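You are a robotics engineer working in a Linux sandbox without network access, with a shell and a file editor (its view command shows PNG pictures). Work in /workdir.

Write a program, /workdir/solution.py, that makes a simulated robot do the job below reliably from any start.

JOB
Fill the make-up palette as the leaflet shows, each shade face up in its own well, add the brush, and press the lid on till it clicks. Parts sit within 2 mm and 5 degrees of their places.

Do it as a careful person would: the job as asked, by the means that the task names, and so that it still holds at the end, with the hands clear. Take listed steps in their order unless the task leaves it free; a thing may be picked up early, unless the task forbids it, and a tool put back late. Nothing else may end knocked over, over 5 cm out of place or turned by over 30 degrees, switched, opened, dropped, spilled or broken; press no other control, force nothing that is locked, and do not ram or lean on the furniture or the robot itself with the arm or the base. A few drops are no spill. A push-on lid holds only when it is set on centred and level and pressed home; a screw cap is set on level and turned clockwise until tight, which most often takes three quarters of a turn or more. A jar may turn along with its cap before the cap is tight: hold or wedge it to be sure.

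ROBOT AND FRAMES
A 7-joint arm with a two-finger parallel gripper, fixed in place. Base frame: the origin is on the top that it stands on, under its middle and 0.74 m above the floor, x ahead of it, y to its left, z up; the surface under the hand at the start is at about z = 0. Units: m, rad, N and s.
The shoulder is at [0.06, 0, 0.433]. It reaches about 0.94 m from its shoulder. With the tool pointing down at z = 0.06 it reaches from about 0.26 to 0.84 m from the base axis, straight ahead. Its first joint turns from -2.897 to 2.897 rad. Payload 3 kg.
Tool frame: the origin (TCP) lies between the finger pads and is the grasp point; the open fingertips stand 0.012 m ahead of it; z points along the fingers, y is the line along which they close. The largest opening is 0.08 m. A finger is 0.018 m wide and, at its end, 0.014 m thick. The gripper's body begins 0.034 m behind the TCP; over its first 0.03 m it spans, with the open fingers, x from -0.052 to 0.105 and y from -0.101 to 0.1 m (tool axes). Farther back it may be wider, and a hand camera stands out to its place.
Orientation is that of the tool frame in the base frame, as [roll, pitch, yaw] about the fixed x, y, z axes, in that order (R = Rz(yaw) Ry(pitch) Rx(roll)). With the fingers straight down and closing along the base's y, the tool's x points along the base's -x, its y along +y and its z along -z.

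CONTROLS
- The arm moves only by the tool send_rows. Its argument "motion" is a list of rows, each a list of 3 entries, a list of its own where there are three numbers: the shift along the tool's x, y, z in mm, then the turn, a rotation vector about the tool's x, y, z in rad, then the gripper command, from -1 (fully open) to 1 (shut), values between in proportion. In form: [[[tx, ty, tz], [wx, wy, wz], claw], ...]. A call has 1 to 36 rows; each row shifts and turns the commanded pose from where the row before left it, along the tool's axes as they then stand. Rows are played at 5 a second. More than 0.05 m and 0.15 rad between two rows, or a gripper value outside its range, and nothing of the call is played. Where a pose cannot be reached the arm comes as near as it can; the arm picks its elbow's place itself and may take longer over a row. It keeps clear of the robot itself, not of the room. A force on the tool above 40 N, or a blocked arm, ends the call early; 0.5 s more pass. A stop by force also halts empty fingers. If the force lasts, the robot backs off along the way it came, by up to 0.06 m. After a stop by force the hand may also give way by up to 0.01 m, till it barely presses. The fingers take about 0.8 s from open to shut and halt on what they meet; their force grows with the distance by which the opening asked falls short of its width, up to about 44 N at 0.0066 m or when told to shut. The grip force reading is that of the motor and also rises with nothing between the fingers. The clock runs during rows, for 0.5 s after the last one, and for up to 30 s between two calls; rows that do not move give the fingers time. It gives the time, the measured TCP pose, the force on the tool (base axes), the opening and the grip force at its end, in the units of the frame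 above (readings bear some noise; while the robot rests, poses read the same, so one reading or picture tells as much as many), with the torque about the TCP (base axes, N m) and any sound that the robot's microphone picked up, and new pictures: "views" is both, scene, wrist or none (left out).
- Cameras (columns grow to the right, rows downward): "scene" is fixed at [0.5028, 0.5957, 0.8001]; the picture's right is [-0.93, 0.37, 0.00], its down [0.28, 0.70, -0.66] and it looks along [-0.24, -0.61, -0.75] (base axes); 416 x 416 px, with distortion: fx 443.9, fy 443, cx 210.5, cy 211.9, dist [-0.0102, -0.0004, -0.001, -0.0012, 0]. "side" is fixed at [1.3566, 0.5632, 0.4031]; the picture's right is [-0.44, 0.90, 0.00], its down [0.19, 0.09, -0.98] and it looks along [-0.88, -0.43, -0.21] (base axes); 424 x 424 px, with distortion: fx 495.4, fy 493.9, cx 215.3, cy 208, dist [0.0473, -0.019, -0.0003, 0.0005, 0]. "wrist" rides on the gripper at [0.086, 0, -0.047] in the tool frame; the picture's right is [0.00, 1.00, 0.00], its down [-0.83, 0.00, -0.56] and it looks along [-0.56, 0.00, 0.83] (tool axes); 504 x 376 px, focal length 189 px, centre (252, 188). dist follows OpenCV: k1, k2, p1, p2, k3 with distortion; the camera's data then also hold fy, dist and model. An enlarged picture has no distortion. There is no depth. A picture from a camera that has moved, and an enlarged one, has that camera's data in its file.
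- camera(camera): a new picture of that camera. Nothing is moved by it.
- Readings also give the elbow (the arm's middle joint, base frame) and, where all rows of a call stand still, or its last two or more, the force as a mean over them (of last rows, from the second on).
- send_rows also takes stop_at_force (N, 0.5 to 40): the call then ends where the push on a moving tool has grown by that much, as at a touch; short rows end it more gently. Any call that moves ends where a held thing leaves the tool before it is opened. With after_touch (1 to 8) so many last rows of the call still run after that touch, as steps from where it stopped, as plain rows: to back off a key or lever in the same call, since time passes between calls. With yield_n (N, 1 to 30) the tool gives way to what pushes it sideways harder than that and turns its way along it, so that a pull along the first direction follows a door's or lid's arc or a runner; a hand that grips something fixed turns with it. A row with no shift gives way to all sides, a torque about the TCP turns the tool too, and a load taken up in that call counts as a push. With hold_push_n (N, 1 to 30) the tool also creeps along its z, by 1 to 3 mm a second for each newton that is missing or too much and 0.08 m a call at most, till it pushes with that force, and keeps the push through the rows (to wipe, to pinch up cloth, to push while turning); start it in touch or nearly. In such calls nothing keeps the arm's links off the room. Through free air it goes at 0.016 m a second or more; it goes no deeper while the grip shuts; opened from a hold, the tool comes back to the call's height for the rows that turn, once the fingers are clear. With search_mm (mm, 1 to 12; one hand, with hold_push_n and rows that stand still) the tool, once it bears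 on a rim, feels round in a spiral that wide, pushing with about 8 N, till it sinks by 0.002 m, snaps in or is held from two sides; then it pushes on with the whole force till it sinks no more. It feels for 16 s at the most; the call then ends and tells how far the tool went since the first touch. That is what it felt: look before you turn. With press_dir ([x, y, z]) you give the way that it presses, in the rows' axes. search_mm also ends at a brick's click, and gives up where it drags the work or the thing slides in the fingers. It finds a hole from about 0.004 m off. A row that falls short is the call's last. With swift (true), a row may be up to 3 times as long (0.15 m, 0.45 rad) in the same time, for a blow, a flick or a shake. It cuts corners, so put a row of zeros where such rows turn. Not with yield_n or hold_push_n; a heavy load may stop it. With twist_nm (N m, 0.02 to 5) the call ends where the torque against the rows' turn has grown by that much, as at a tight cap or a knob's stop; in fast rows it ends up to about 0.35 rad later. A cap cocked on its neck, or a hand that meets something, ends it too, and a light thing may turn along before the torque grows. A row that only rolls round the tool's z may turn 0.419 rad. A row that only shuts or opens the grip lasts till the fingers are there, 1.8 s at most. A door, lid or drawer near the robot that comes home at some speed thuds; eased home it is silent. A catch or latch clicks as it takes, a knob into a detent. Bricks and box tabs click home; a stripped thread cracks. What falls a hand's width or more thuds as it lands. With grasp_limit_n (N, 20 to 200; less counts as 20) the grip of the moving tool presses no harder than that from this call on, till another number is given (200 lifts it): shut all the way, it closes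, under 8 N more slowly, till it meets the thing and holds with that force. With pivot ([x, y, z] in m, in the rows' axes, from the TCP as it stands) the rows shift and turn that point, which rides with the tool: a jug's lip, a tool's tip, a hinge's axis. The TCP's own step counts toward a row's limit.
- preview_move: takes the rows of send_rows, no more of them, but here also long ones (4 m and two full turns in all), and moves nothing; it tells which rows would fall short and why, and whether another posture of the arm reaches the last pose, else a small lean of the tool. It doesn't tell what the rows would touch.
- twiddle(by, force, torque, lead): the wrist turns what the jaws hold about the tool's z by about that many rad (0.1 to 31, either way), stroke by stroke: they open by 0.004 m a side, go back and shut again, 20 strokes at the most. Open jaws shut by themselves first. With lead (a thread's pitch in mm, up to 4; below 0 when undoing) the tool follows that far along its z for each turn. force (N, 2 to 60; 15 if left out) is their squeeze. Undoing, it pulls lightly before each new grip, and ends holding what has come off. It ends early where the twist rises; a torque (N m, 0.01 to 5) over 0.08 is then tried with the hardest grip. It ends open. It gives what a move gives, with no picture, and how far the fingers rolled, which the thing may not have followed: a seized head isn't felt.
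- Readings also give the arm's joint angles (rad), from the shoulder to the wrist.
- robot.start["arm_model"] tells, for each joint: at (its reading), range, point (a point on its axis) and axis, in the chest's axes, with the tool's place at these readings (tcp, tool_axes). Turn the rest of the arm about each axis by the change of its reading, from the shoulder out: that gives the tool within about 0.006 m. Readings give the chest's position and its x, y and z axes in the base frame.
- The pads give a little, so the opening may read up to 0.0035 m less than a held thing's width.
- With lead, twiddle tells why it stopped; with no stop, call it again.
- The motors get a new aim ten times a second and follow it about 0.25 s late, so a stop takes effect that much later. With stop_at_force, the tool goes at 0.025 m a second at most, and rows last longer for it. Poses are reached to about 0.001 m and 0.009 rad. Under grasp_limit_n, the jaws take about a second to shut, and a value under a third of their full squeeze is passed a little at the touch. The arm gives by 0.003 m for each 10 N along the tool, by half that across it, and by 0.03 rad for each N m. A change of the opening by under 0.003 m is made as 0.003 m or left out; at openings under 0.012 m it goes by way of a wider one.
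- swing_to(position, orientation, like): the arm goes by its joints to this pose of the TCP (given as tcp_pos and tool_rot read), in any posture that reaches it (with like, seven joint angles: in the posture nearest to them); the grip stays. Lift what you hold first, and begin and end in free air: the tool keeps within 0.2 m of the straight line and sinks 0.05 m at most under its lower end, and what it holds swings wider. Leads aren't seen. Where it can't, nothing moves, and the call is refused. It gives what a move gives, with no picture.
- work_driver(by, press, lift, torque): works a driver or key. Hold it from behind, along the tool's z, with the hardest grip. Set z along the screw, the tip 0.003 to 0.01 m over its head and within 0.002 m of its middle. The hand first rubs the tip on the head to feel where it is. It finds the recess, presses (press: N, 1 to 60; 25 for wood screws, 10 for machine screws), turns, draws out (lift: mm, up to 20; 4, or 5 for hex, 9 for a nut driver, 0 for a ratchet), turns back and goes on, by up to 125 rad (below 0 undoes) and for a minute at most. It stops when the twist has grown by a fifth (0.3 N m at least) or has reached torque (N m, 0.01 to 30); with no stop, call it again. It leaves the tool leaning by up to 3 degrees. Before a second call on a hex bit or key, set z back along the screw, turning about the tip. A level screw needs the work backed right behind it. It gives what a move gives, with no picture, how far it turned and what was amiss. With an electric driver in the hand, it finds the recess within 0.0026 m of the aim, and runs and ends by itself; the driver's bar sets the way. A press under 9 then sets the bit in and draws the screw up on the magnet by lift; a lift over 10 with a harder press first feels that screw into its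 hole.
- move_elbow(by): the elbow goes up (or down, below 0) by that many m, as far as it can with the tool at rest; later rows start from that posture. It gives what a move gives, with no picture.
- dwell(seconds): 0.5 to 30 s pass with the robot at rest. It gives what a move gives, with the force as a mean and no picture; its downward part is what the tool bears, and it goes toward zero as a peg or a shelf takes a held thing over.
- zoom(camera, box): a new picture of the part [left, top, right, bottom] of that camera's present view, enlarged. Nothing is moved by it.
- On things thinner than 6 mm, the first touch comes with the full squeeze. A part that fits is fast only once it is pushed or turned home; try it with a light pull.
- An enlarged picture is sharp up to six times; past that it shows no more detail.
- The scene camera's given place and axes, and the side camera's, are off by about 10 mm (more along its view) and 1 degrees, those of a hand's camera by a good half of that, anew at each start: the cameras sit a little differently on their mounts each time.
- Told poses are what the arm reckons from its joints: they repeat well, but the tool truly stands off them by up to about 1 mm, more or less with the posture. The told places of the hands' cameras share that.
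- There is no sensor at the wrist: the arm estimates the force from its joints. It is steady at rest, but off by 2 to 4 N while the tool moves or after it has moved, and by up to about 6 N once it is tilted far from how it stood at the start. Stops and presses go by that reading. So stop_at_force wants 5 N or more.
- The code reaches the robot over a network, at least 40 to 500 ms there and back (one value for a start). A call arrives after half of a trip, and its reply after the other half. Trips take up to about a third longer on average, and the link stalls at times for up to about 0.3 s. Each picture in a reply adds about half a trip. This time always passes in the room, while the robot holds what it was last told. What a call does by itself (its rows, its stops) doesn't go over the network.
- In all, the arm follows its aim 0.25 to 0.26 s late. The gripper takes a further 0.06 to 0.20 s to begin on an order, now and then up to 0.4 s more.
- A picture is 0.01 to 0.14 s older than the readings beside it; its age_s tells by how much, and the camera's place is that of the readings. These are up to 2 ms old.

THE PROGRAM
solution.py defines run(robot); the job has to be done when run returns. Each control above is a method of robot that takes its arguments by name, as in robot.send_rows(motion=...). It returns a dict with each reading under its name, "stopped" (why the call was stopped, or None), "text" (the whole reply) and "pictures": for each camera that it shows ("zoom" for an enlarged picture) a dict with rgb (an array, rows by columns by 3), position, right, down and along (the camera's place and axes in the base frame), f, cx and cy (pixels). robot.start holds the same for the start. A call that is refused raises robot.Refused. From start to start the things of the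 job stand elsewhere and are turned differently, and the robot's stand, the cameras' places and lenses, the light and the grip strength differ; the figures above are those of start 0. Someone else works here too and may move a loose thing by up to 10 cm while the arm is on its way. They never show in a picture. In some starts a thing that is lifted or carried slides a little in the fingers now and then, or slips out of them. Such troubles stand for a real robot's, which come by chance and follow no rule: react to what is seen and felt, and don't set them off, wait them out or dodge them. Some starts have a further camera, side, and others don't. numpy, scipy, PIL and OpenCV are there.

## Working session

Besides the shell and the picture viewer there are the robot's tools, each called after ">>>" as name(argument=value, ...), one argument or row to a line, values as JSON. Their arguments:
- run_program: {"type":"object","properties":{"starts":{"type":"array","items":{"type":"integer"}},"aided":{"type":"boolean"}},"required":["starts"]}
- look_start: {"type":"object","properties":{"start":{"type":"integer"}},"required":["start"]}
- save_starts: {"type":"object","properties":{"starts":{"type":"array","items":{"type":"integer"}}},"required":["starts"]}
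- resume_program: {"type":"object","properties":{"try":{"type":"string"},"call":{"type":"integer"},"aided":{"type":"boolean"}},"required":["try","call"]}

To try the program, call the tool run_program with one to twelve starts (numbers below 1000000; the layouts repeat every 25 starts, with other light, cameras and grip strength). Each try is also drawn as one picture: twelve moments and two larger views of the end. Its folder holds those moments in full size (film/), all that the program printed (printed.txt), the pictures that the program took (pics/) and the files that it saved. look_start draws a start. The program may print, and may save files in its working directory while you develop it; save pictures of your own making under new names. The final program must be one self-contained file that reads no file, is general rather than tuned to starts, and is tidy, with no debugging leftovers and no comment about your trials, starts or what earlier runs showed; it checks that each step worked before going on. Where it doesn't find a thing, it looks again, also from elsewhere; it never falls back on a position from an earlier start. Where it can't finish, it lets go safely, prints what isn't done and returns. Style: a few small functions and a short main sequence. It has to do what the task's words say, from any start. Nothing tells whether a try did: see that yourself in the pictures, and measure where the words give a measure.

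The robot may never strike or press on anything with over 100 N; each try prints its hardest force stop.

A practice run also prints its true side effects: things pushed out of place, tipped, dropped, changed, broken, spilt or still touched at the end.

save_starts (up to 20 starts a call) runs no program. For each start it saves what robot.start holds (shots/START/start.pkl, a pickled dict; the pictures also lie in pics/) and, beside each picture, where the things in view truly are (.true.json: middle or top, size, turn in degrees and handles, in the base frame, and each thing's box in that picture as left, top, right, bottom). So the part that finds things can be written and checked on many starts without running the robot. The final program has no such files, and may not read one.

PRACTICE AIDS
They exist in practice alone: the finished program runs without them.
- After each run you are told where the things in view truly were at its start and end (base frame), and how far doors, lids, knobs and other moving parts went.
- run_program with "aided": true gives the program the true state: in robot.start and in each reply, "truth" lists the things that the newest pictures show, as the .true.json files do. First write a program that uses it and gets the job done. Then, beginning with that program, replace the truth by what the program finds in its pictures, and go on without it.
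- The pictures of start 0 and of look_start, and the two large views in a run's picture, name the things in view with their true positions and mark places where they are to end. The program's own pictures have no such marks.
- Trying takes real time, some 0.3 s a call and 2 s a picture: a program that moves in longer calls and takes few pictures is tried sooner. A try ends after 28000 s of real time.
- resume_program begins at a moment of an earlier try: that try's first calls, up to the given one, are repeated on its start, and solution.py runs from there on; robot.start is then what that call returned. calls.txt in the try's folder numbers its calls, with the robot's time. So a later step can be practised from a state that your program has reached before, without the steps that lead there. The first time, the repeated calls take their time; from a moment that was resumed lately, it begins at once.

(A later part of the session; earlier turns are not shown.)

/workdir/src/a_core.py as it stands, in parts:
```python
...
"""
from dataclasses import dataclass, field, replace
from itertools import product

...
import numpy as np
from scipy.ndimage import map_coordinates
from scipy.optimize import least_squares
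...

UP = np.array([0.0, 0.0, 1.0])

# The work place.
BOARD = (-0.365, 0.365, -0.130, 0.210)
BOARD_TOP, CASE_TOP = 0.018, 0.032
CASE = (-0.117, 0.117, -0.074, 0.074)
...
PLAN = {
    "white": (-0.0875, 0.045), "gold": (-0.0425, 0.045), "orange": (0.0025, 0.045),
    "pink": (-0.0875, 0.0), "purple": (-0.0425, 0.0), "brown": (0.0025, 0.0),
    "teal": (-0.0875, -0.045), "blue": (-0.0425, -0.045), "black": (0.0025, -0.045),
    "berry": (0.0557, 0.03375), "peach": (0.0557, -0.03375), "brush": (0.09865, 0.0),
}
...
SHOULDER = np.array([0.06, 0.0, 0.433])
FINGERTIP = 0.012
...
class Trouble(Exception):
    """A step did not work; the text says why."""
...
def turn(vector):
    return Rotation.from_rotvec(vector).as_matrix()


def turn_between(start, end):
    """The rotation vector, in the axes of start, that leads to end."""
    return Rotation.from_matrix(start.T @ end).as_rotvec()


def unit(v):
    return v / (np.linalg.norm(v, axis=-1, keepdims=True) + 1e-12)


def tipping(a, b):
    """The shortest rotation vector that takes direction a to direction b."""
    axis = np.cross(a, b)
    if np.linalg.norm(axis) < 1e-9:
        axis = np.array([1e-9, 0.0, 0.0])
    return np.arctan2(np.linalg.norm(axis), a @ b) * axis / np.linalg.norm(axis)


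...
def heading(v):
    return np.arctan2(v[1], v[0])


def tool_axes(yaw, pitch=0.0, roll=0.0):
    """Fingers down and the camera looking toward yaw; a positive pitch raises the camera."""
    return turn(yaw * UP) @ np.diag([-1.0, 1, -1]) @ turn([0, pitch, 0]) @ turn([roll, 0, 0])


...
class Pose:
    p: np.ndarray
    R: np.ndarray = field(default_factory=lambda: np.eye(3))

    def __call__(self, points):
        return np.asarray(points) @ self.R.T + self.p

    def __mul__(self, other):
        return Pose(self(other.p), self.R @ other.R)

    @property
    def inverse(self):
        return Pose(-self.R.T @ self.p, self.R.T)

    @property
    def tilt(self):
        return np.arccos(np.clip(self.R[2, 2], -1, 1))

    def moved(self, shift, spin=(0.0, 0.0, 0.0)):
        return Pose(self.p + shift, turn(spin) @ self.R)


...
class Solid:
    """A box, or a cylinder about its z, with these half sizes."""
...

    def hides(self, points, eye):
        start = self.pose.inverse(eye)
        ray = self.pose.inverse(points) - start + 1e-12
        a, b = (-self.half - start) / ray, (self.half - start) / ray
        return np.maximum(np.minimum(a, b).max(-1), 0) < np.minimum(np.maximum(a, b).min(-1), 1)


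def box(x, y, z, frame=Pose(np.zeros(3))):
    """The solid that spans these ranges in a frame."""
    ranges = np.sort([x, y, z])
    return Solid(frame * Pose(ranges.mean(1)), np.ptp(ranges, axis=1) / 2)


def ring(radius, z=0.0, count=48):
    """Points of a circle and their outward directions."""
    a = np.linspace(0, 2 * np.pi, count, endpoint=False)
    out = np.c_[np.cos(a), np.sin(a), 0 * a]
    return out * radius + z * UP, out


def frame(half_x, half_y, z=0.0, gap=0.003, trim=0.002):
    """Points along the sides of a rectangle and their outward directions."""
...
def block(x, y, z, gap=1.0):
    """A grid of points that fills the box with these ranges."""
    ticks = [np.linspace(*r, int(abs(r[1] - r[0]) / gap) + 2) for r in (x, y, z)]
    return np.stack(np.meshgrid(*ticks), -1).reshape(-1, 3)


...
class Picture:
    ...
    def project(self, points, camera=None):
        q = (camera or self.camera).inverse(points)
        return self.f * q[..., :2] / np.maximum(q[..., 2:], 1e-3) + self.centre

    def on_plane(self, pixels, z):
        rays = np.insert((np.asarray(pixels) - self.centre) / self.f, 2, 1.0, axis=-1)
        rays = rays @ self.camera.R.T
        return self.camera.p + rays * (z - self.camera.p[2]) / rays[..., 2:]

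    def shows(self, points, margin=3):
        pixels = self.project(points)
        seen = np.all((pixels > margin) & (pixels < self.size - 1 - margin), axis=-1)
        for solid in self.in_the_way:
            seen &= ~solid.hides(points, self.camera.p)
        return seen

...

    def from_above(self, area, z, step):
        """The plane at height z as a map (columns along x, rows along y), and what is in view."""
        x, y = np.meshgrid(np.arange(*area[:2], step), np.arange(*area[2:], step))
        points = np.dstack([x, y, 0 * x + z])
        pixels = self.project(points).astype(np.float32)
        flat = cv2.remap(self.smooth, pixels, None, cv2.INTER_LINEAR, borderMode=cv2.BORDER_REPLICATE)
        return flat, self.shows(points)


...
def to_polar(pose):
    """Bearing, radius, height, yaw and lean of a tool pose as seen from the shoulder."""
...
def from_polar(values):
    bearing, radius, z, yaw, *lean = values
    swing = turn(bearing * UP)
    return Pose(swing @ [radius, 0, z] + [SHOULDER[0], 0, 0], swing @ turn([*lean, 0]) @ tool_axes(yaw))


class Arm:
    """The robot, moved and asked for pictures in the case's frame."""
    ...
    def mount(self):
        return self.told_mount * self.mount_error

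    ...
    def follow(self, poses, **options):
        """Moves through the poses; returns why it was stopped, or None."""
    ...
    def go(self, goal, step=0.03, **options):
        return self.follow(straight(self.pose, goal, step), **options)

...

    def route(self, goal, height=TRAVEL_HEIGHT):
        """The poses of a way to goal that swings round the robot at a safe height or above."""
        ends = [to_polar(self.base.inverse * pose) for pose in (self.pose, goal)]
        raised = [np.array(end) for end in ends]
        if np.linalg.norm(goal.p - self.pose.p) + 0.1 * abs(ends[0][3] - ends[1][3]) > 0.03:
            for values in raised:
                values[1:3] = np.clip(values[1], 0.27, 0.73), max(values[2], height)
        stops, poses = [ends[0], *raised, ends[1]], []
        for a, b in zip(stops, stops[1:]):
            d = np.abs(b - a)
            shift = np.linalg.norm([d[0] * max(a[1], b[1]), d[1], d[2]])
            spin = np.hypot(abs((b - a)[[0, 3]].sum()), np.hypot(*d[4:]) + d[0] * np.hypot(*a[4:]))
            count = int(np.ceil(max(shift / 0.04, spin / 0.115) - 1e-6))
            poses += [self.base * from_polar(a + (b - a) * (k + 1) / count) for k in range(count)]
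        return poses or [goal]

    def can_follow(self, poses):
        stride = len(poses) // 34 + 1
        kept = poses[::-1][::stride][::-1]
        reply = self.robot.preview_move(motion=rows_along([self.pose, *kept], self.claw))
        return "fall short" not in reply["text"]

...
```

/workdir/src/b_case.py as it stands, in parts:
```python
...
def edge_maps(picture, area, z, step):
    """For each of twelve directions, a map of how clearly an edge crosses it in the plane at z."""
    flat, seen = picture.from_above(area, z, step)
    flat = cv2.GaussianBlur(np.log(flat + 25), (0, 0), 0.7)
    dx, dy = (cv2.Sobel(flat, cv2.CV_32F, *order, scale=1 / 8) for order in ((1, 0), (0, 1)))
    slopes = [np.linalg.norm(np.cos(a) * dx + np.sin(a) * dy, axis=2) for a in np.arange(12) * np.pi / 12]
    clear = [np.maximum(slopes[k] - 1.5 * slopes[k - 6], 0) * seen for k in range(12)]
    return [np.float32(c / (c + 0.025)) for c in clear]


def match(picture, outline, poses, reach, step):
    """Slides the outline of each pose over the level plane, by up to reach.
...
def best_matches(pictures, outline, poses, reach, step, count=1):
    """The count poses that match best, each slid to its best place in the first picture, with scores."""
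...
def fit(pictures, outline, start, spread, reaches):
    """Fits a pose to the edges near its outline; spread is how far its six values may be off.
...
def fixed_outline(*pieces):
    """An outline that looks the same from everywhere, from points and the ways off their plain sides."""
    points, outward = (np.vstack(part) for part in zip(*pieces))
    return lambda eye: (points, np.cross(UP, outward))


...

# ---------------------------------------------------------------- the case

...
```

View /workdir/tmp/m.png

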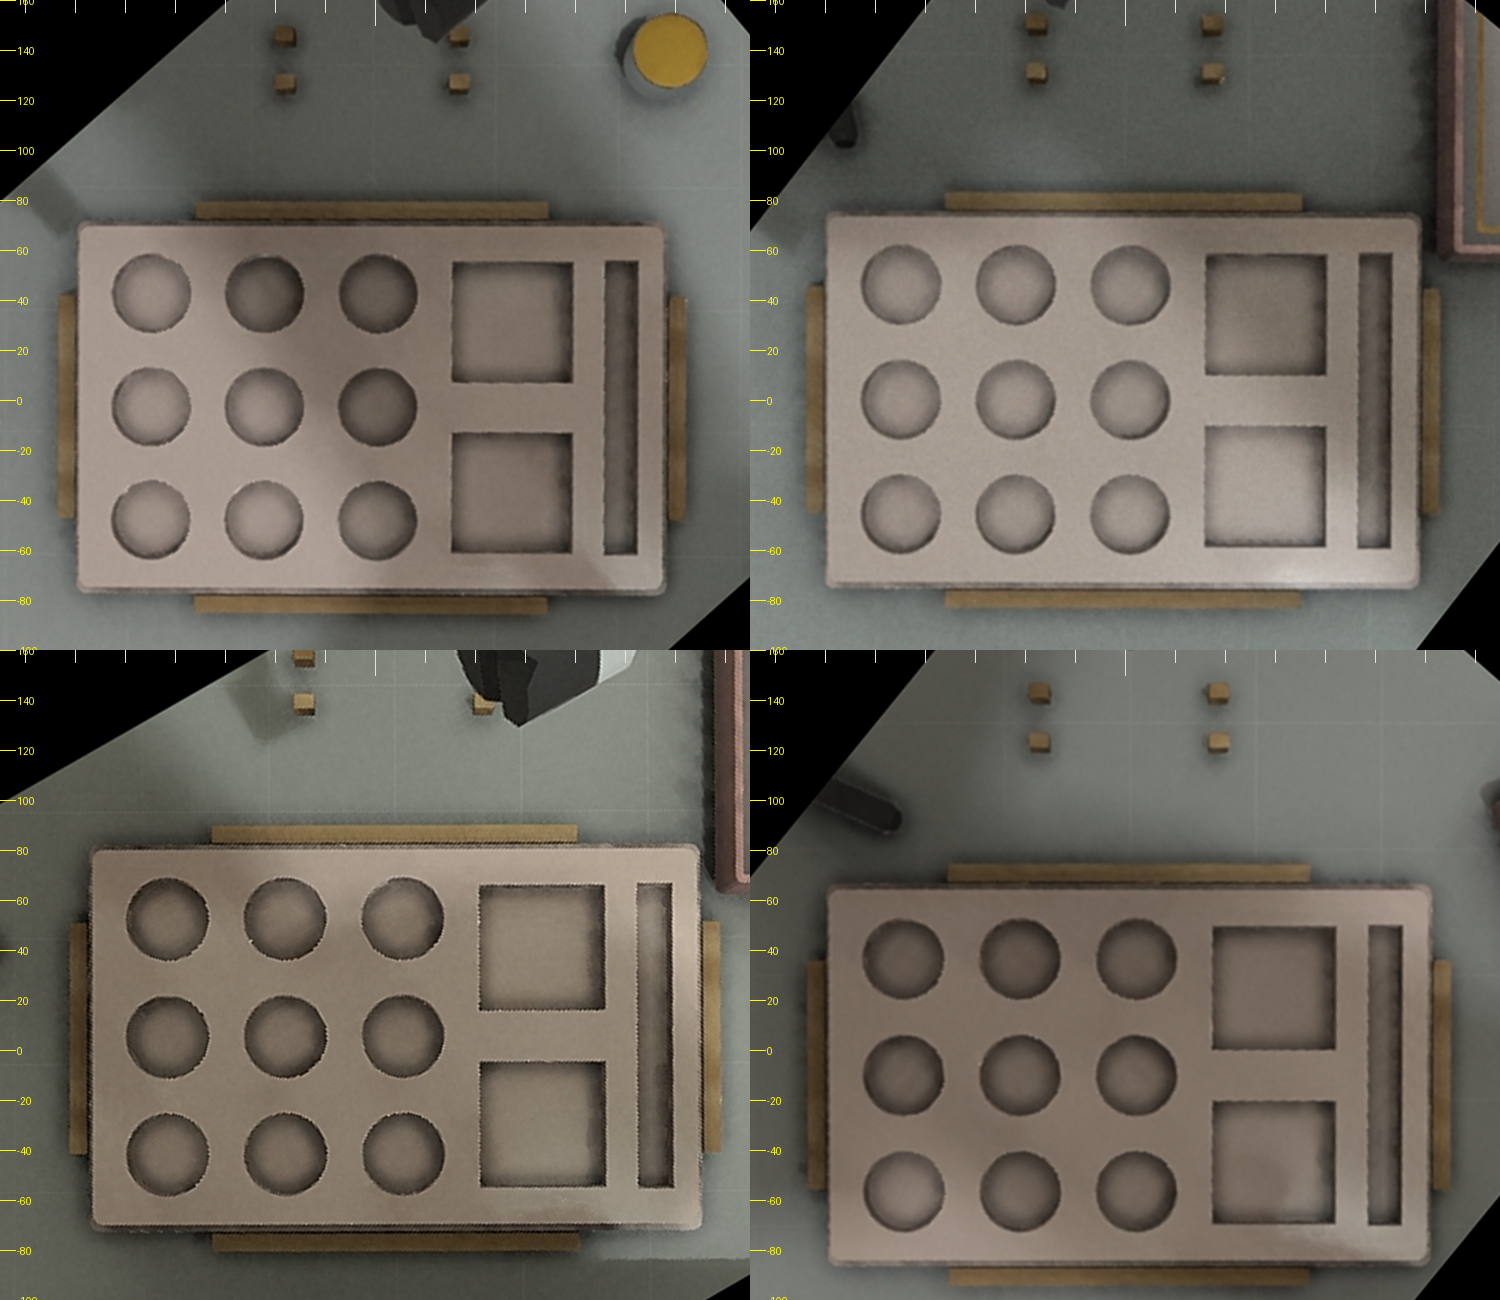

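```bash
cd /workdir && python3 - <<'E'
s=open('src/a_core.py').read()
s=s.replace("from dataclasses import dataclass, field, replace\n","from copy import copy\nfrom dataclasses import dataclass, field\n")
s=s.replace("from scipy.ndimage import map_coordinates","from scipy.ndimage import map_coordinates, maximum_filter")
s=s.replace('''UP = np.array([0.0, 0.0, 1.0])
''','''AHEAD, LEFT, UP = np.eye(3)
''')
s=s.replace('''    def from_above(self''','''    def seen_from(self, frame):
        """The same picture with its camera given in another frame."""
        other = copy(self)
        other.camera = frame.inverse * self.camera
        other.in_the_way = [frame.inverse * solid for solid in self.in_the_way]
        return other

    def yellowness(self):
        """The same picture with one channel in which gold stands out."""
        other = copy(self)
        other.smooth = np.maximum(20 + 100 * np.log((self.smooth[..., 1:2] + 8) / (self.smooth[..., 2:] + 8)), 0)
        return other

    def from_above(self''')
s=s.replace('''    def __mul__(self, other):
        return Pose(''','''    def __mul__(self, other):
        if isinstance(other, Solid):
            return Solid(self * other.pose, other.half, other.round)
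        return Pose(''')
s=s.replace('''    def hides(self, points, eye):''','''    @property
    def corners(self):
        return self.pose(np.array(list(product((-1, 1), repeat=3))) * self.half)

    @property
    def lowest(self):
        rise = np.abs(self.pose.R[2]) * self.half
        return self.pose.p[2] - rise[2] - (np.hypot(*rise[:2]) if self.round else rise[:2].sum())

    def hides(self, points, eye):''')
s=s.replace('''def box(x, y, z, frame=Pose(np.zeros(3))):
    """The solid that spans these ranges in a frame."""
    ranges = np.sort([x, y, z])
    return Solid(frame * Pose(ranges.mean(1)), np.ptp(ranges, axis=1) / 2)
''','''def box(x, y, z):
    """The solid that spans these ranges."""
    ranges = np.sort([x, y, z])
    return Solid(Pose(ranges.mean(1)), np.ptp(ranges, axis=1) / 2)


def disc(radius, half_height):
    return Solid(Pose(np.zeros(3)), np.array([radius, radius, half_height]), round=True)
''')
s=s.replace('''        return flat, self.shows(points)''','''        return flat.reshape(*x.shape, -1), self.shows(points)''')
old=s[s.index("    def route("):s.index("    def can_follow")]
new='''    def route(self, goal, height):
        """The poses of a way to goal that swings round the robot at that height or above."""
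        ends = [to_polar(self.base.inverse * pose) for pose in (self.pose, goal)]
        raised = [np.array(end) for end in ends]
        if np.linalg.norm(goal.p - self.pose.p) + 0.1 * abs(ends[0][3] - ends[1][3]) > 0.03:
            for values in raised:
                values[1:3] = np.clip(values[1], 0.27, 0.72), max(values[2], height)
        stops, poses = [ends[0], *raised, ends[1]], []
        for a, b in zip(stops, stops[1:]):
            d = np.abs(b - a)
            shift = np.linalg.norm([d[0] * max(a[1], b[1]), d[1], d[2]])
            spin = np.hypot(abs((b - a)[[0, 3]].sum()), np.hypot(*d[4:]) + d[0] * np.hypot(*a[4:]))
            count = int(np.ceil(max(shift / 0.04, spin / 0.115) - 1e-6))
            poses += [self.base * from_polar(a + (b - a) * (k + 1) / count) for k in range(count)]
        return poses or [goal]

'''
s=s.replace(old,new)
open('src/a_core.py','w').write(s)
s=open('src/b_case.py').read()
s=s.replace('''    flat = cv2.GaussianBlur(np.log(flat + 25), (0, 0), 0.7)
    dx, dy = (cv2.Sobel(flat, cv2.CV_32F, *order, scale=1 / 8) for order in ((1, 0), (0, 1)))''','''    blurred = cv2.GaussianBlur(np.log(flat + 25), (0, 0), 0.7)
    dx, dy = (cv2.Sobel(blurred, cv2.CV_32F, *order, scale=1 / 8).reshape(flat.shape) for order in ((1, 0), (0, 1)))''')
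a=s.index('# ---------------------------------------------------------------- the case')
open('src/b_vision.py','w').write(s[:a])
open('tmp/old_case.py','w').write(s[a:])
E
rm src/b_case.py
cat > src/c_parts.py <<'E'
# ---------------------------------------------------------------- the parts

def pan_outline(loop, face, bottom, wall):
    """The outline of a pan; its face, its bottom and the foot of its wall are each a size and a height."""
    face, bottom, (foot, out), (top, _) = loop(*face), loop(*bottom), loop(*wall), loop(wall[0], face[1])

    def outline(eye):
        facing = np.sum((eye - foot) * out, 1) > 0
        along = np.cross(UP, out[facing])
        if eye[2] > 0:
            pieces = [(face[0], np.cross(UP, face[1])), (foot[facing], along)]
        else:
            pieces = [(bottom[0], np.cross(bottom[1], UP)), (foot[facing], along), (top[facing], -along)]
        for sign in (-1, 1) if loop is ring else ():
            last = np.flatnonzero(facing & ~np.roll(facing, sign))
            pieces += [(foot[last] * t + top[last] * (1 - t), np.tile(-sign * UP, (len(last), 1)))
                       for t in (0.2, 0.4, 0.6, 0.8)]
        return tuple(np.vstack(part) for part in zip(*pieces))
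    return outline


def square(half, z):
    return frame(half, half, z)


def brush_outline(eye):
    """The brush's two sides, the ends of its ferrule and its own two ends."""
    toward = unit(eye * [0, 1, 1])
    side = np.cross(toward, AHEAD)
    pieces = [(x * AHEAD + sign * 0.006 * side, -sign * AHEAD)
              for x in np.arange(-0.052, 0.025, 0.004) for sign in (-1, 1)]
    for x, radius in ((0.0158, 0.006), (0.0398, 0.0055)):
        pieces += [(x * AHEAD + radius * (np.cos(a) * toward + np.sin(a) * side),
                    np.cos(a) * side - np.sin(a) * toward) for a in np.linspace(-0.9, 0.9, 7)]
    pieces += [(sign * 0.0575 * AHEAD + y * side, sign * side) for sign in (-1, 1) for y in (-0.001, 0.001)]
    return tuple(np.array(part) for part in zip(*pieces))


def lid_outline():
    """Both edges of the lid's gold line, about the middle of its knob."""
    inner, outer = (frame(0.1105 + d, 0.0667 + d, -0.008, gap=0.006, trim=0.004) for d in (-0.0012, 0.0012))
    return fixed_outline(inner, (outer[0], -outer[1]))


def lying(tilts, yaws, spins=(0,)):
    """The axes of a thing that is spun about its own z, tilted and turned, all in degrees."""
    return [Rotation.from_euler("ZYZ", [yaw, tilt, spin], degrees=True).as_matrix()
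            for tilt, spin in product(tilts, spins) for yaw in (yaws if tilt % 180 else [0])]


@dataclass(eq=False)
class Kind:
    """A sort of part. Its frame lies where it is gripped, with z out of its face."""
    shades: dict     # its names, each with the log ratios red / green and blue / green, against the case's
    outline: object
    solids: list     # the first is what the fingers take
    closings: range  # the directions, in degrees, from which the hand may take it
    turns: range     # the turns, in degrees, in which it fits its place
    shifts: tuple    # how far off its middle it may be taken
    bite: float      # how much of its height the pads must cover
    seat: float      # its height in its place
    lies: list       # the ways in which it may lie
    span: float      # how wide a picture of it has to be

    @property
    def half(self):
        return self.solids[0].half

    def shown_in(self, picture):
        return picture.yellowness() if self is LID else picture

    def rise(self, axes):
        """How far its middle stands over its lowest point."""
        return -min((Pose(np.zeros(3), axes) * solid).lowest for solid in self.solids)


PAN = Kind(
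    {"white": (-0.05, 0.02), "gold": (0.15, -0.8), "orange": (0.57, -0.56), "pink": (0.41, 0.21),
     "purple": (0.33, 0.67), "brown": (0.25, -0.18), "teal": (-1.0, 0.02), "blue": (-0.38, 0.64),
     "black": (-0.05, 0.02)},
    pan_outline(ring, (0.0146, 0.006), (0.0144, -0.006), (0.015, -0.004)), [disc(0.015, 0.006)],
    closings=range(0, 360, 15), turns=range(0, 360, 15), shifts=(0.0,), bite=0.0055, seat=0.031,
    lies=lying((0, 20, 40, 52, 64, 78, 90, 180), range(0, 360, 15)), span=0.034)
BLUSHER = Kind(
    {"berry": (0.94, 0.24), "peach": (0.19, -0.16)},
    pan_outline(square, (0.0229, 0.0052), (0.0224, -0.0052), (0.023, -0.0035)),
    [box((-0.023, 0.023), (-0.023, 0.023), (-0.005, 0.005))],
    closings=range(0, 360, 90), turns=range(0, 360, 90), shifts=(0.0, -0.009, 0.009), bite=0.0045, seat=0.030,
    lies=lying((0,), (), range(0, 90, 5)) + lying((20, 36), range(0, 360, 90), range(0, 90, 6)), span=0.068)
BRUSH = Kind(
    {"brush": (0.2, -0.7)}, brush_outline, [box((-0.056, 0.056), (-0.006, 0.006), (-0.006, 0.006))],
    closings=range(0, 360, 180), turns=range(90, 91), shifts=(0.0, -0.012, 0.012), bite=0.0078, seat=0.031,
    lies=lying((0,), (), range(0, 360, 3)), span=0.12)
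LID = Kind(
    {"lid": (0.2, -0.7)}, lid_outline(),
    [disc(0.011, 0.008), box((-0.1165, 0.1165), (-0.0735, 0.0735), (-0.028, -0.008))],
    closings=range(0, 360, 15), turns=range(0, 360, 180), shifts=(0.0,), bite=0.009, seat=0.060,
    lies=lying((0,), (), range(0, 180, 2)), span=0.26)
KINDS = (LID, BRUSH, BLUSHER, PAN)


@dataclass(eq=False)
class Part:
    kind: Kind
    pose: Pose
    name: object = None  # None while its face is hidden
    placed: bool = False

    @property
    def solids(self):
        return [self.pose * solid for solid in self.kind.solids]


E
cat > src/d_room.py <<'E'
# ---------------------------------------------------------------- moving clear of things

FIXTURES = [
    box((-2, 2), (-2, 2), (-1, 0)),
    box(BOARD[:2], BOARD[2:], (0, BOARD_TOP)),
    box(CASE[:2], CASE[2:], (0, CASE_TOP)),
    box((-0.125, 0.125), (-0.083, 0.083), (0, 0.026)),
    box((-0.039, -0.031), (0.126, 0.154), (0, 0.026)),
    box((0.031, 0.039), (0.126, 0.154), (0, 0.026)),
]
LEAFLET = Pose(np.array([0, 0.226, 0]), turn([0.95, 0, 0])) * box((-0.3, 0.26), (0, 0.335), (-0.1, 0))
CLUTTER = [box((-1, -0.435), (-0.16, 0.1), (0, 0.03)), box((-1, -0.48), (-0.16, 0.1), (0, 0.07))]
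ROBOT = [box((-0.2, 0.155), (-0.15, 0.15), (0.066, 0.1)), Pose(np.array([0.06, 0, 0.35])) * disc(0.1, 0.25)]

# The hand's body, its camera and its flange, with a margin.
HAND_BODY = np.vstack([
    block((-0.022, 0.022), (-0.104, 0.104), (-0.031, -0.031), 0.015),
    block((-0.034, 0.034), (-0.104, 0.104), (-0.1, -0.055), 0.04),
    block((-0.055, -0.04), (-0.02, 0.02), (-0.098, -0.055), 0.021),
    block((0.04, 0.108), (-0.02, 0.02), (-0.07, -0.036), 0.021),
    *[ring(0.053, z, 16)[0] for z in (-0.11, -0.15, -0.2)],
])


def fingers(opening, margin=0.0):
    """The pads and the links behind them, in the tool frame."""
    return [box((-wide - margin, wide + margin), (side * (opening / 2 - margin), side * (opening / 2 + thick + margin)),
                (back, front + margin))
            for side in (-1, 1) for wide, thick, back, front in ((0.009, 0.014, -0.006, FINGERTIP),
                                                                 (0.011, 0.026, -0.034, -0.006))]


def points_of(solids, gap):
    return np.vstack([solid.pose(block(*np.c_[-solid.half, solid.half], gap)) for solid in solids])


def hand_points(opening):
    return np.vstack([points_of(fingers(opening), 0.008), HAND_BODY])


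class Room:
    """The arm, the parts that are known and what else stands in the way."""

    def __init__(self, robot):
        self.arm, self.parts, self.case_colour = Arm(robot), [], None
        self.held = None  # the part in the hand, with its pose in the tool frame

    def named(self, name):
        return next((part for part in self.parts if part.name == name), None)

    def solids(self, without=None):
        return [*FIXTURES, LEAFLET, *CLUTTER, *[self.arm.base * solid for solid in ROBOT],
                *[solid for part in self.parts if part is not without for solid in part.solids]]

    def wrist(self, tool):
        """About where the arm's last bend lies."""
        top = tool(-0.207 * UP)
        toward_elbow = (self.arm.base(SHOULDER) - top) / 2 + 0.25 * UP
        return top + 0.088 * unit(toward_elbow - toward_elbow @ tool.R[:, 2] * tool.R[:, 2])

    def strain(self, tool):
        """How awkward a pose is for the arm, from 0 to infinite."""
        shoulder, wrist = self.arm.base(SHOULDER), self.wrist(tool)
        near, far = np.linalg.norm((tool(-0.207 * UP) - shoulder)[:2]), np.linalg.norm(wrist - shoulder)
        twist = abs(to_polar(self.arm.base.inverse * tool)[3] - np.pi / 4)
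        if near < 0.2 or far > 0.71 or twist > 2.7 or wrist[2] < 0.12:
            return np.inf
        return 4 * max(0.27 - near, 0) + 6 * max(far - 0.66, 0) + 0.3 * max(twist - 1.8, 0) + 0.01 * twist

    def clearance(self, tool, points, solids):
        """How far these points of the tool and the wrist stay from the solids, up to 0.02 m."""
        points, least = tool(points), LEAFLET.distance(self.wrist(tool)) - 0.1
        for solid in solids:
            if solid.distance(tool.p) < 0.25:
                least = min(least, solid.distance(points).min())
        return min(least, 0.02)

    def clear_route(self, goal):
        """The poses of a way to goal that the arm can take with what it holds, or None."""
        points = hand_points(self.arm.opening)
        if self.held:
            points = np.vstack([points, points_of(self.held.solids, 0.02)])
        solids = self.solids()
        needed = min(0.015, *[self.clearance(end, points, solids) - 0.003 for end in (self.arm.pose, goal)])
        for height in (0.11, 0.17, 0.24, 0.32):
            route = self.arm.route(goal, height)
            if all(self.clearance(pose, points, solids) > needed for pose in route):
                return route if self.arm.can_follow(route) else None
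        return None

    def visit(self, goals, tries=12):
        """Goes to the first of the goals that the arm can reach; tells whether there was one."""
        for goal in goals[:tries]:
            route = self.clear_route(goal)
            log('   visit', goal.p, 'ok' if route else 'no')
            if route:
                stopped = self.arm.follow(route)
                if stopped:
                    raise Trouble(f"the arm was stopped on its way: {stopped}")
                return True
        return False

    def picture(self, at, span):
        """A picture of about that height round a point, knowing what the hand and the robot hide."""
        arm = self.arm
        zoom = arm.lens["rgb"].shape[0] / arm.lens["f"] * np.linalg.norm(at - arm.pose(arm.mount.p)) / span
        picture = arm.picture(at, np.clip(zoom, 1, 6))
        picture.in_the_way = ([arm.pose * solid for solid in fingers(arm.opening, 0.002)]
                              + [arm.base * solid for solid in ROBOT])
        return picture

    def look(self, at, distance, span, cost):
        """A picture of a point from where cost, a function of the direction to the camera, is least."""
        arm, views = self.arm, []
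        points, solids = hand_points(arm.opening), self.solids()
        for yaw, pitch in product(np.radians(range(0, 360, 20)), (-0.3, 0.0, 0.3, 0.55)):
            axes = tool_axes(yaw, pitch)
            tool = Pose(at - axes @ arm.mount(distance * UP), axes)
            eye = tool(arm.mount.p)
            price = self.strain(tool) + cost(unit(eye - at)) + 0.06 * np.linalg.norm(turn_between(arm.pose.R, axes))
            if price < np.inf and self.clearance(tool, points, solids) > 0.015:
                hidden = (arm.base * ROBOT[0]).hides(at + ring(0.035, count=8)[0], eye).mean()
                views.append((price + 3 * hidden, tool))
        if not self.visit([tool for _, tool in sorted(views, key=lambda view: view[0])]):
            raise Trouble("the camera could not be brought to a view")
        return self.picture(at, span)


def angle(a, b):
    return np.arccos(np.clip(a @ b, -1, 1))


def from_overhead(direction):
    return angle(direction, UP)


E
cat > src/e_case.py <<'E'
# ---------------------------------------------------------------- finding the case

def case_outline(names=PLAN):
    """The rims of these wells, about the middle of the case's top."""
    return fixed_outline(*[(points - CASE_TOP * UP, -out) for points, out in map(well_rim, names)])


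def log_colour(picture, points):
    """The logarithms of red / green, blue / green and green at these points."""
    red, green, blue = np.log(np.median(picture.colours(picture.project(points)), axis=0) + 8)
    return np.array([red - green, blue - green, green])


def calibrate(arm, pictures):
    """Fits the case's pose and the camera's mount to pictures of the wells from several sides.

    Gives the colour of the case, or None if too few of the pictures show it."""
    outline, top = case_outline(), Pose(CASE_TOP * UP)
    points, views, colours = outline(None)[0][::5], [], []
    guesses = [Pose(top(lift * UP), axes) for lift in np.arange(-0.024, 0.025, 0.004)
               for axes in lying((0,), (), range(-5, 6))]
    for picture in pictures:
        _, rough = best_matches([picture], outline, guesses, 0.04, 0.0015)[0]
        case, support = fit([picture], outline, rough, [0.01] * 3 + [0.03] * 3, (0.003, 0.003, 0.002, 0.001, 0.001))
        log('view', _, support, case.p)
        if support > 0.6:
            told = arm.base.inverse * picture.camera * arm.mount_error.inverse
            views.append((picture, told, picture.project(case(points))))
            colours.append(log_colour(picture, case(frame(0.11, 0.066)[0])))
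    if len(views) < 3:
        return None

    def corrected(x):
        return Pose(np.array([x[0], x[1], 0]), turn(x[2] * UP)) * arm.base, Pose(x[3:6], turn(x[6:9]))

    def misses(x):
        base, error = corrected(x)
        out = [picture.project(top(points), (base * told * error).moved(own[:3], own[3:])) - pixels
               for (picture, told, pixels), own in zip(views, x[9:].reshape(-1, 6))]
        return np.r_[np.ravel(out) / 0.3, x / spread]

    spread = np.r_[[0.1] * 3, [0.01] * 3, [0.015] * 3, ([0.0004] * 3 + [0.001] * 3) * len(views)]
    arm.base, arm.mount_error = corrected(least_squares(misses, 0 * spread, x_scale=1e-3).x)
    log('calib', arm.mount_error.p * 1e3)
    return np.mean(colours, axis=0)


def find_case(room):
    """Finds the case, makes its frame the arm's frame and calibrates the hand's camera on it."""
    arm, middle = room.arm, CASE_TOP * UP
    arm.go(arm.pose.moved(0.04 * UP))
    for bearing in (0.0, 0.8, -0.8, 1.5, -1.5):
        arm.base = Pose(np.zeros(3))
        arm.follow(arm.route(from_polar([bearing, 0.36, 0.36, 0, 0, 0.4]), 0.34))
        guesses = [Pose(turn(bearing * UP) @ [0.35, 0, CASE_TOP], axes) for axes in lying((0,), (), range(0, 360, 3))]
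        score, case = best_matches([arm.picture()], case_outline(), guesses, 0.45, 0.003)[0]
        log('spot', score, case.p, heading(case.R[:, 0]))
        if score < 0.3:
            continue
        arm.base = case.moved(-middle).inverse
        outward = heading(-arm.base(SHOULDER))
        sides = [turn((outward + yaw) * UP) @ unit(np.array([-0.3, 0, 1])) for yaw in (-1.2, 0.0, 1.2, 2.6)]
        pictures = [room.look(middle, 0.26, 0.3, lambda direction: 3 * angle(direction, side)) for side in sides]
        room.case_colour = calibrate(arm, pictures)
        if room.case_colour is not None:
            return
    raise Trouble("the case was not found")


E
cat > src/f_find.py <<'E'
# ---------------------------------------------------------------- finding the parts

WORK_AREA = box((-0.43, 0.43), (-0.21, 0.215), (-1, 1))
SURVEY = [np.array([x, y, BOARD_TOP]) for k, x in enumerate(np.linspace(0.34, -0.34, 5))
          for y in (0.115, -0.095)[::(-1) ** k]]


def ground(at):
    """The height of what lies under a point."""
    return max(solid.corners[:, 2].max() for solid in FIXTURES[:3] if solid.distance(at * [1, 1, 0]) <= 0)


def visible_end(picture, pose):
    """1 if the camera looks straight at a part's face, -1 if at its bottom."""
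    return unit(pose.inverse(picture.camera.p))[2]


def chamfer_score(picture, pose):
    """How clearly the end of a pan that is in view has the chamfer of a bottom: over 1.5 if it has."""
    eye = pose.inverse(picture.camera.p)
    end, around = np.sign(eye[2]) * UP, heading(eye) + np.linspace(-0.8, 0.8, 40)
    out, depths = np.c_[np.cos(around), np.sin(around), 0 * around], np.arange(-0.002, 0.005, 0.0001)

    def edge(radius, height):
        points = radius * out + (height - depths)[:, None, None] * end
        above, below = (picture.colours(picture.project(pose(points + d * end))) for d in (0.0003, -0.0003))
        return np.linalg.norm(above - below, axis=2).mean(1)

    both, wall = np.array([edge(0.0144, 0.006), edge(0.015, 0.004)]), depths > 0.002
    return both[:, ~wall].min(0).max() ** 2 / both[:, ~wall].max() / np.median(both[1, wall])


def shade(room, kind, picture, pose):
    """The name that fits the colour of a part's end that is in view, "grey" or None."""
    end = np.sign(visible_end(picture, pose)) * kind.half[2]
    if kind is BRUSH:
        patch = block((0.022, 0.034), (0, 0), (0.004, 0.004), 0.002)
    else:
        patch = np.vstack([ring(kind.half[1] * share, end, 12)[0] for share in (0.25, 0.5, 0.7)])
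    patch = pose(patch)[picture.shows(pose(patch))]
    if not len(patch):
        return None
    colour = log_colour(picture, patch) - room.case_colour
    shades = {**kind.shades, "white": PAN.shades["white"]}
    name = min(shades, key=lambda name: np.linalg.norm(colour[:2] - shades[name]))
    log('   shade', name, colour)
    if np.linalg.norm(colour[:2] - shades[name]) > 0.3:
        return None
    if name in ("white", "black"):
        around = log_colour(picture, pose(ring(0.02, end)[0])) - room.case_colour
        log('   dark', colour[2] - around[2])
        return "black" if colour[2] - around[2] < -0.4 else "grey"
    return name


def turned_over(pose):
    return Pose(pose.p, pose.R @ turn(np.pi * AHEAD))


def settled(kind, pose):
    """The pose without a turn that means nothing, and flat on its ground if it nearly is so."""
    axes = pose.R
    if kind is PAN:
        axes = turn(heading(axes[:, 2]) * UP) @ turn(pose.tilt * LEFT)
    if kind is BRUSH:
        side = unit(np.cross(UP, axes[:, 0]))
        axes = np.c_[axes[:, 0], side, np.cross(axes[:, 0], side)]
    normal = np.sign(axes[2, 2]) * UP
    flat = turn(tipping(axes[:, 2], normal)) @ axes
    height = ground(pose.p) + kind.rise(flat)
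    if angle(axes[:, 2], normal) * kind.span < 0.005 and abs(pose.p[2] - height) < 0.003:
        return Pose(np.array([*pose.p[:2], height]), flat)
    return Pose(pose.p, axes)


def best_fit(kind, pictures, at, reach):
    """The pose that fits the pictures best, of all the ways in which a part may lie near a point."""
    pictures = [kind.shown_in(picture) for picture in pictures]
    pixel, step = pictures[0].project(at), max(kind.span / 130, 0.001)
    grounds = {ground(at + offset) for offset in ring(0.03, count=8)[0]}
    guesses = [Pose(pictures[0].on_plane(pixel, z + kind.rise(axes)), axes) for axes in kind.lies for z in grounds]
    spread = [0.004] * 3 + [0.15] * 3
    fits = [fit(pictures, kind.outline, pose, spread, np.array([3, 3, 2, 1, 0.7]) * step)
            for _, pose in best_matches(pictures, kind.outline, guesses, reach, step, count=6)]
    return max(fits, key=lambda found: found[1])


def inspect(room, kind, at, reach=0.025):
    """Looks closely at a point, from two sides where one is not enough. Gives the part there, or None."""
    distance, span = 0.14 + 0.5 * kind.span, kind.span + 2 * reach
    first = room.look(at, distance, span, lambda direction: abs(from_overhead(direction) - 0.45))
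    pose, support = best_fit(kind, [first], at, reach)
    log('  inspect', list(kind.shades)[0], at, '->', pose.p, np.degrees(pose.tilt), support)
    if support < 0.25:
        return None
    name = shade(room, kind, first, pose)
    if kind is PAN and support > 0.65 and name not in (None, "grey") and settled(kind, pose).tilt == 0:
        return Part(kind, settled(kind, pose), name)

    def sideways(direction):
        slant = np.arccos(abs(direction @ pose.R[:, 2]))
        return abs(slant - (0.87 if kind is PAN else 0.5)) + max(0.9 - angle(direction, unit(first.camera.p - pose.p)), 0)

    second = room.look(pose.p, distance, kind.span + 0.025, sideways)
    pose, support = best_fit(kind, [first, second], pose.p, 0.008)
    log('     2nd', pose.p, np.degrees(pose.tilt), support)
    if support < 0.3:
        return None
    squarest = max(first, second, key=lambda picture: abs(visible_end(picture, pose)))
    name, showing = shade(room, kind, squarest, pose), squarest
    if name == "grey" and kind is PAN:
        showing = second if abs(visible_end(second, pose)) > 0.3 else first
        log('     chamfer', chamfer_score(first, pose), chamfer_score(second, pose), visible_end(first, pose), visible_end(second, pose))
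        name = "white" if chamfer_score(showing, pose) < 1.5 else "grey"
    if name is None or (name not in kind.shades and kind is not PAN):
        return None
    if kind in (PAN, BLUSHER) and (visible_end(showing, pose) > 0) != (name in kind.shades):
        pose = turned_over(pose)
    return Part(kind, settled(kind, pose), name if name in kind.shades else None)


def likely_spots(room, kind, picture, at):
    """The points near at where a picture may show a part of that kind, each with its score."""
    picture = copy(kind.shown_in(picture))
    picture.in_the_way = [*picture.in_the_way, LEAFLET, FIXTURES[3],
                          *[solid for part in room.parts for solid in part.solids]]
    lies = lying((0, 50, 90), range(0, 360, 30)) if kind is PAN else kind.lies
    height = BOARD_TOP + kind.rise(np.eye(3)) - (0.006 if kind is PAN else 0)
    step = max(kind.span / 130, 0.0012)
    scores, pose_at = match(picture, kind.outline, [Pose(np.array([*at[:2], height]), axes) for axes in lies], 0.15, step)
    best = scores.max(0)
    peaks = np.argwhere((best == maximum_filter(best, int(0.7 * kind.span / step))) & (best > 0.25))
    spots = [(best[row, column], pose_at(0, row, column).p) for row, column in peaks]
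    return [(score, spot) for score, spot in spots if WORK_AREA.distance(spot) < 0]


def missing(room, kind):
    return len(kind.shades) - sum(part.kind is kind for part in room.parts)


def add(room, part):
    """Notes a part in place of what was known under its name or at its place."""
    room.parts = [other for other in room.parts if not (other.kind is part.kind and (
        part.name and other.name == part.name or np.linalg.norm(other.pose.p - part.pose.p) < 0.01))] + [part]
    log('FOUND', part.name, part.pose.p, np.degrees(part.pose.tilt), np.degrees(heading(part.pose.R[:, 0])))


def search(room, centres, side=UP):
    """Takes wide pictures of these points from that side and inspects what may be a missing part."""
    pictures = [room.look(at, 0.33, 0.31, lambda direction: angle(direction, side)) for at in centres]
    for kind in (kind for kind in KINDS if missing(room, kind) > 0):
        spots = [spot for picture, at in zip(pictures, centres) for spot in likely_spots(room, kind, picture, at)]
        tried, misses = [], 0
        for score, spot in sorted(spots, key=lambda spot: -spot[0]):
            if missing(room, kind) <= 0 or misses > 3:
                break
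            known = [solid.distance(spot) - 0.012 for part in room.parts for solid in part.solids]
            if min(known + [np.linalg.norm(spot - other) - 0.02 for other in tried], default=1) > 0:
                log(' spot', score, spot)
                part = inspect(room, kind, spot)
                tried.append(spot)
                if part:
                    add(room, part)
                else:
                    misses += 1


def search_everywhere(room):
    """Surveys the work place, from one side after another while a part is missing."""
    for side in (UP, unit(UP - 0.7 * AHEAD), unit(UP + 0.7 * AHEAD), unit(UP + 0.7 * LEFT)):
        if any(missing(room, kind) > 0 for kind in KINDS):
            search(room, SURVEY, side)


E
cat > src/dev.py <<'E'
import pickle as _pk, time as _time
_LOG = open('log.txt', 'w')
def log(*a):
    print(*[np.round(v, 4).tolist() if isinstance(v, (np.ndarray, float, np.floating)) else v for v in a], file=_LOG, flush=True)
_n = [0]
TAG = ['']
TRUTH = {}
_pic = Arm.picture
def _picture(self, at=None, zoom=1.0):
    p = _pic(self, at, zoom)
    _n[0] += 1
    p.id = _n[0]
    _pk.dump(dict(rgb=p.rgb, f=p.f, cx=p.centre[0] + .5, cy=p.centre[1] + .5, cam=(p.camera.p, p.camera.R), base=(self.base.p, self.base.R),
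                  tool=(self.pose.p, self.pose.R), mount=(self.mount.p, self.mount.R), opening=self.opening, at=at, tag=TAG[0],
                  truth=self.reply.get('truth'), joints=self.reply['joint angles']), open(f'p{_n[0]:03d}.pkl', 'wb'))
    log(f'  [pic {_n[0]}]', TAG[0], 't', self.reply['t'], 'cpu', round(_time.process_time(), 1))
    return p
Arm.picture = _picture

E
cat > tmp/main1.py <<'E'
def run(robot):
    room = Room(robot)
    find_case(room)
    TAG[0]='search'
    search_everywhere(room)
    for part in room.parts:
        log('PART', part.name, room.arm.base.inverse(part.pose.p), np.degrees(part.pose.tilt), np.degrees(heading(room.arm.base.R.T @ part.pose.R[:, 0])))
    print(len(room.parts), 'parts')
E
cat > build.sh <<'E'
#!/bin/bash
# build.sh [main]  -> dev solution.py
cd /workdir; cat src/[a-y]_*.py src/dev.py ${1:-src/z_main.py} > solution.py; python3 -m py_compile solution.py && wc -l solution.py
E
chmod +x build.sh; ./build.sh tmp/main1.py
```

```text
978 solution.py
```

>>> run_program(
  starts=[9,5,16],
)

```text
start 9: the program ran to its end; ended at 171 s after 119 calls; force stops 0; side effects: none; picture: runs/010_start9/film.png
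truly, at the start (base frame, m): white eyeshadow pan middle [0.288, 0.146, 0.005], turned 74.0 degrees; gold eyeshadow pan middle [0.46, -0.038, 0.024], turned 144.0 degrees; orange eyeshadow pan middle [0.445, 0.088, 0.024], turned 3.0 degrees; pink eyeshadow pan middle [0.57, -0.025, 0.024], turned -58.0 degrees; purple eyeshadow pan middle [0.243, 0.091, 0.005], turned 126.0 degrees; brown eyeshadow pan middle [0.407, 0.246, 0.006], turned 117.0 degrees; teal eyeshadow pan middle [0.4, 0.123, 0.024], turned -149.0 degrees; blue eyeshadow pan middle [0.487, 0.131, 0.024], turned -87.0 degrees; black eyeshadow pan middle [0.586, 0.123, 0.024], turned -24.0 degrees; berry blusher pan middle [0.05, -0.22, 0.023], turned -137.0 degrees; peach blusher pan middle [0.107, -0.163, 0.023], turned -134.0 degrees; small eyeshadow brush middle [0.512, -0.106, 0.024], turned 9.0 degrees; clear palette lid middle [0.172, -0.368, 0.036], turned 32.0 degrees; palette leaflet middle [0.524, -0.311, 0.133], turned -135.0 degrees; palette work board middle [0.322, -0.11, 0.013], turned -135.0 degrees; empty palette case middle [0.294, -0.082, 0.025], turned -135.0 degrees
truly, at the end (base frame, m): white eyeshadow pan middle [0.288, 0.146, 0.005], turned 74.0 degrees; gold eyeshadow pan middle [0.46, -0.038, 0.024], turned 144.0 degrees; orange eyeshadow pan middle [0.445, 0.088, 0.024], turned 3.0 degrees; pink eyeshadow pan middle [0.57, -0.025, 0.024], turned -58.0 degrees; purple eyeshadow pan middle [0.243, 0.091, 0.005], turned 126.0 degrees; brown eyeshadow pan middle [0.407, 0.246, 0.006], turned 117.0 degrees; teal eyeshadow pan middle [0.4, 0.123, 0.024], turned -149.0 degrees; blue eyeshadow pan middle [0.487, 0.131, 0.024], turned -87.0 degrees; black eyeshadow pan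 middle [0.586, 0.123, 0.024], turned -24.0 degrees; berry blusher pan middle [0.05, -0.22, 0.023], turned -137.0 degrees; peach blusher pan middle [0.107, -0.163, 0.023], turned -134.0 degrees; small eyeshadow brush middle [0.512, -0.106, 0.024], turned 9.0 degrees; clear palette lid middle [0.172, -0.368, 0.036], turned 32.0 degrees; purple pyjama shorts middle [0.69, 0.351, 0.034], its own corners (two of the hem, then the upper outer ends) [[0.665, 0.391, 0.001], [0.58, 0.293, 0.001], [0.654, 0.22, 0.006], [0.777, 0.306, 0.002]], the middle of its top edge [0.651, 0.283, 0.001], 18% lying open; empty palette case middle [0.294, -0.082, 0.025], turned -135.0 degrees; palette work board middle [0.322, -0.11, 0.013], turned -135.0 degrees
13 parts

start 5: the program crashed; ended at 134 s after 89 calls; force stops 0; side effects: none; picture: runs/010_start5/film.png
truly, at the start (base frame, m): white eyeshadow pan middle [0.435, -0.121, 0.015], turned -180.0 degrees; gold eyeshadow pan middle [0.584, -0.411, 0.024], turned -97.0 degrees; orange eyeshadow pan middle [0.763, -0.267, 0.024], turned -39.0 degrees; pink eyeshadow pan middle [0.785, -0.35, 0.006], turned -32.0 degrees; purple eyeshadow pan middle [0.694, -0.168, 0.024], turned -177.0 degrees; brown eyeshadow pan middle [0.587, -0.101, 0.006], turned 67.0 degrees; teal eyeshadow pan middle [0.786, -0.161, 0.006], turned -17.0 degrees; blue eyeshadow pan middle [0.522, -0.114, 0.006], turned 14.0 degrees; black eyeshadow pan middle [0.671, -0.318, 0.024], turned -32.0 degrees; berry blusher pan middle [0.13, -0.191, 0.023], turned 178.0 degrees; peach blusher pan middle [0.026, -0.257, 0.018], turned 90.0 degrees; small eyeshadow brush middle [0.522, -0.421, 0.024], turned -78.0 degrees; clear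 palette lid middle [0.157, -0.396, 0.036], turned 180.0 degrees; empty palette case middle [0.4, -0.266, 0.025], turned 180.0 degrees; palette work board middle [0.4, -0.306, 0.013], turned 180.0 degrees
truly, at the end (base frame, m): white eyeshadow pan middle [0.435, -0.121, 0.015], turned -180.0 degrees; gold eyeshadow pan middle [0.584, -0.411, 0.024], turned -97.0 degrees; orange eyeshadow pan middle [0.763, -0.267, 0.024], turned -39.0 degrees; pink eyeshadow pan middle [0.785, -0.35, 0.006], turned -32.0 degrees; purple eyeshadow pan middle [0.694, -0.168, 0.024], turned -177.0 degrees; brown eyeshadow pan middle [0.587, -0.101, 0.006], turned 67.0 degrees; teal eyeshadow pan middle [0.786, -0.161, 0.006], turned -17.0 degrees; blue eyeshadow pan middle [0.522, -0.114, 0.006], turned 14.0 degrees; black eyeshadow pan middle [0.671, -0.318, 0.024], turned -32.0 degrees; berry blusher pan middle [0.13, -0.191, 0.023], turned 178.0 degrees; peach blusher pan middle [0.026, -0.257, 0.018], turned 90.0 degrees; small eyeshadow brush middle [0.522, -0.421, 0.024], turned -78.0 degrees; clear palette lid middle [0.157, -0.396, 0.036], turned 180.0 degrees; empty palette case middle [0.4, -0.266, 0.025], turned 180.0 degrees; palette work board middle [0.4, -0.306, 0.013], turned 180.0 degrees
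Traceback (most recent call last):
  File "solution.py", line 975, in run
    search_everywhere(room)
    ~~~~~~~~~~~~~~~~~^^^^^^
  File "solution.py", line 949, in search_everywhere
    search(room, SURVEY, side)
    ~~~~~~^^^^^^^^^^^^^^^^^^^^
  File "solution.py", line 937, in search
    part = inspect(room, kind, spot)
  File "solution.py", line 881, in inspect
    second = room.look(pose.p, distance, kind.span + 0.025, sideways)
  File "solution.py", line 697, in look
    raise Trouble("the camera could not be brought to a view")
<run_path>.Trouble: the camera could not be brought to a view

start 16: the program crashed; ended at 93 s after 72 calls; force stops 0; side effects: none; picture: runs/010_start16/film.png
truly, at the start (base frame, m): white eyeshadow pan middle [0.663, -0.162, 0.024], turned -118.0 degrees; gold eyeshadow pan middle [0.183, -0.406, 0.024], turned 41.0 degrees; orange eyeshadow pan middle [0.623, -0.242, 0.024], turned -157.0 degrees; pink eyeshadow pan middle [0.532, -0.312, 0.024], turned 114.0 degrees; purple eyeshadow pan middle [0.518, -0.137, 0.024], turned -141.0 degrees; brown eyeshadow pan middle [0.578, -0.103, 0.006], turned 64.0 degrees; teal eyeshadow pan middle [0.42, -0.094, 0.006], turned 127.0 degrees; blue eyeshadow pan middle [0.629, -0.104, 0.006], turned -85.0 degrees; black eyeshadow pan middle [0.602, -0.392, 0.024], turned 95.0 degrees; berry blusher pan middle [0.03, -0.191, 0.023], turned 178.0 degrees; peach blusher pan middle [0.11, -0.191, 0.023], turned -179.0 degrees; small eyeshadow brush middle [0.49, -0.397, 0.024], turned -170.0 degrees; clear palette lid middle [-0.008, -0.436, 0.033], turned 87.0 degrees; palette leaflet middle [0.3, -0.591, 0.133], turned 180.0 degrees; empty palette case middle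 [0.3, -0.266, 0.025], turned 180.0 degrees; palette work board middle [0.3, -0.306, 0.013], turned 180.0 degrees
truly, at the end (base frame, m): white eyeshadow pan middle [0.663, -0.162, 0.024], turned -118.0 degrees; gold eyeshadow pan middle [0.183, -0.406, 0.024], turned 41.0 degrees; orange eyeshadow pan middle [0.623, -0.242, 0.024], turned -157.0 degrees; pink eyeshadow pan middle [0.532, -0.312, 0.024], turned 114.0 degrees; purple eyeshadow pan middle [0.518, -0.137, 0.024], turned -141.0 degrees; brown eyeshadow pan middle [0.578, -0.103, 0.006], turned 64.0 degrees; teal eyeshadow pan middle [0.42, -0.094, 0.006], turned 127.0 degrees; blue eyeshadow pan middle [0.629, -0.104, 0.006], turned -85.0 degrees; black eyeshadow pan middle [0.602, -0.392, 0.024], turned 95.0 degrees; berry blusher pan middle [0.03, -0.191, 0.023], turned 178.0 degrees; peach blusher pan middle [0.11, -0.191, 0.023], turned -179.0 degrees; small eyeshadow brush middle [0.49, -0.397, 0.024], turned -170.0 degrees; clear palette lid middle [-0.008, -0.436, 0.033], turned 87.0 degrees; empty palette case middle [0.3, -0.266, 0.025], turned 180.0 degrees; palette work board middle [0.3, -0.306, 0.013], turned 180.0 degrees
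Traceback (most recent call last):
  File "solution.py", line 975, in run
    search_everywhere(room)
    ~~~~~~~~~~~~~~~~~^^^^^^
  File "solution.py", line 949, in search_everywhere
    search(room, SURVEY, side)
    ~~~~~~^^^^^^^^^^^^^^^^^^^^
  File "solution.py", line 937, in search
    part = inspect(room, kind, spot)
  File "solution.py", line 868, in inspect
    first = room.look(at, distance, span, lambda direction: abs(from_overhead(direction) - 0.45))
  File "solution.py", line 697, in look
    raise Trouble("the camera could not be brought to a view")
<run_path>.Trouble: the camera could not be brought to a view
```

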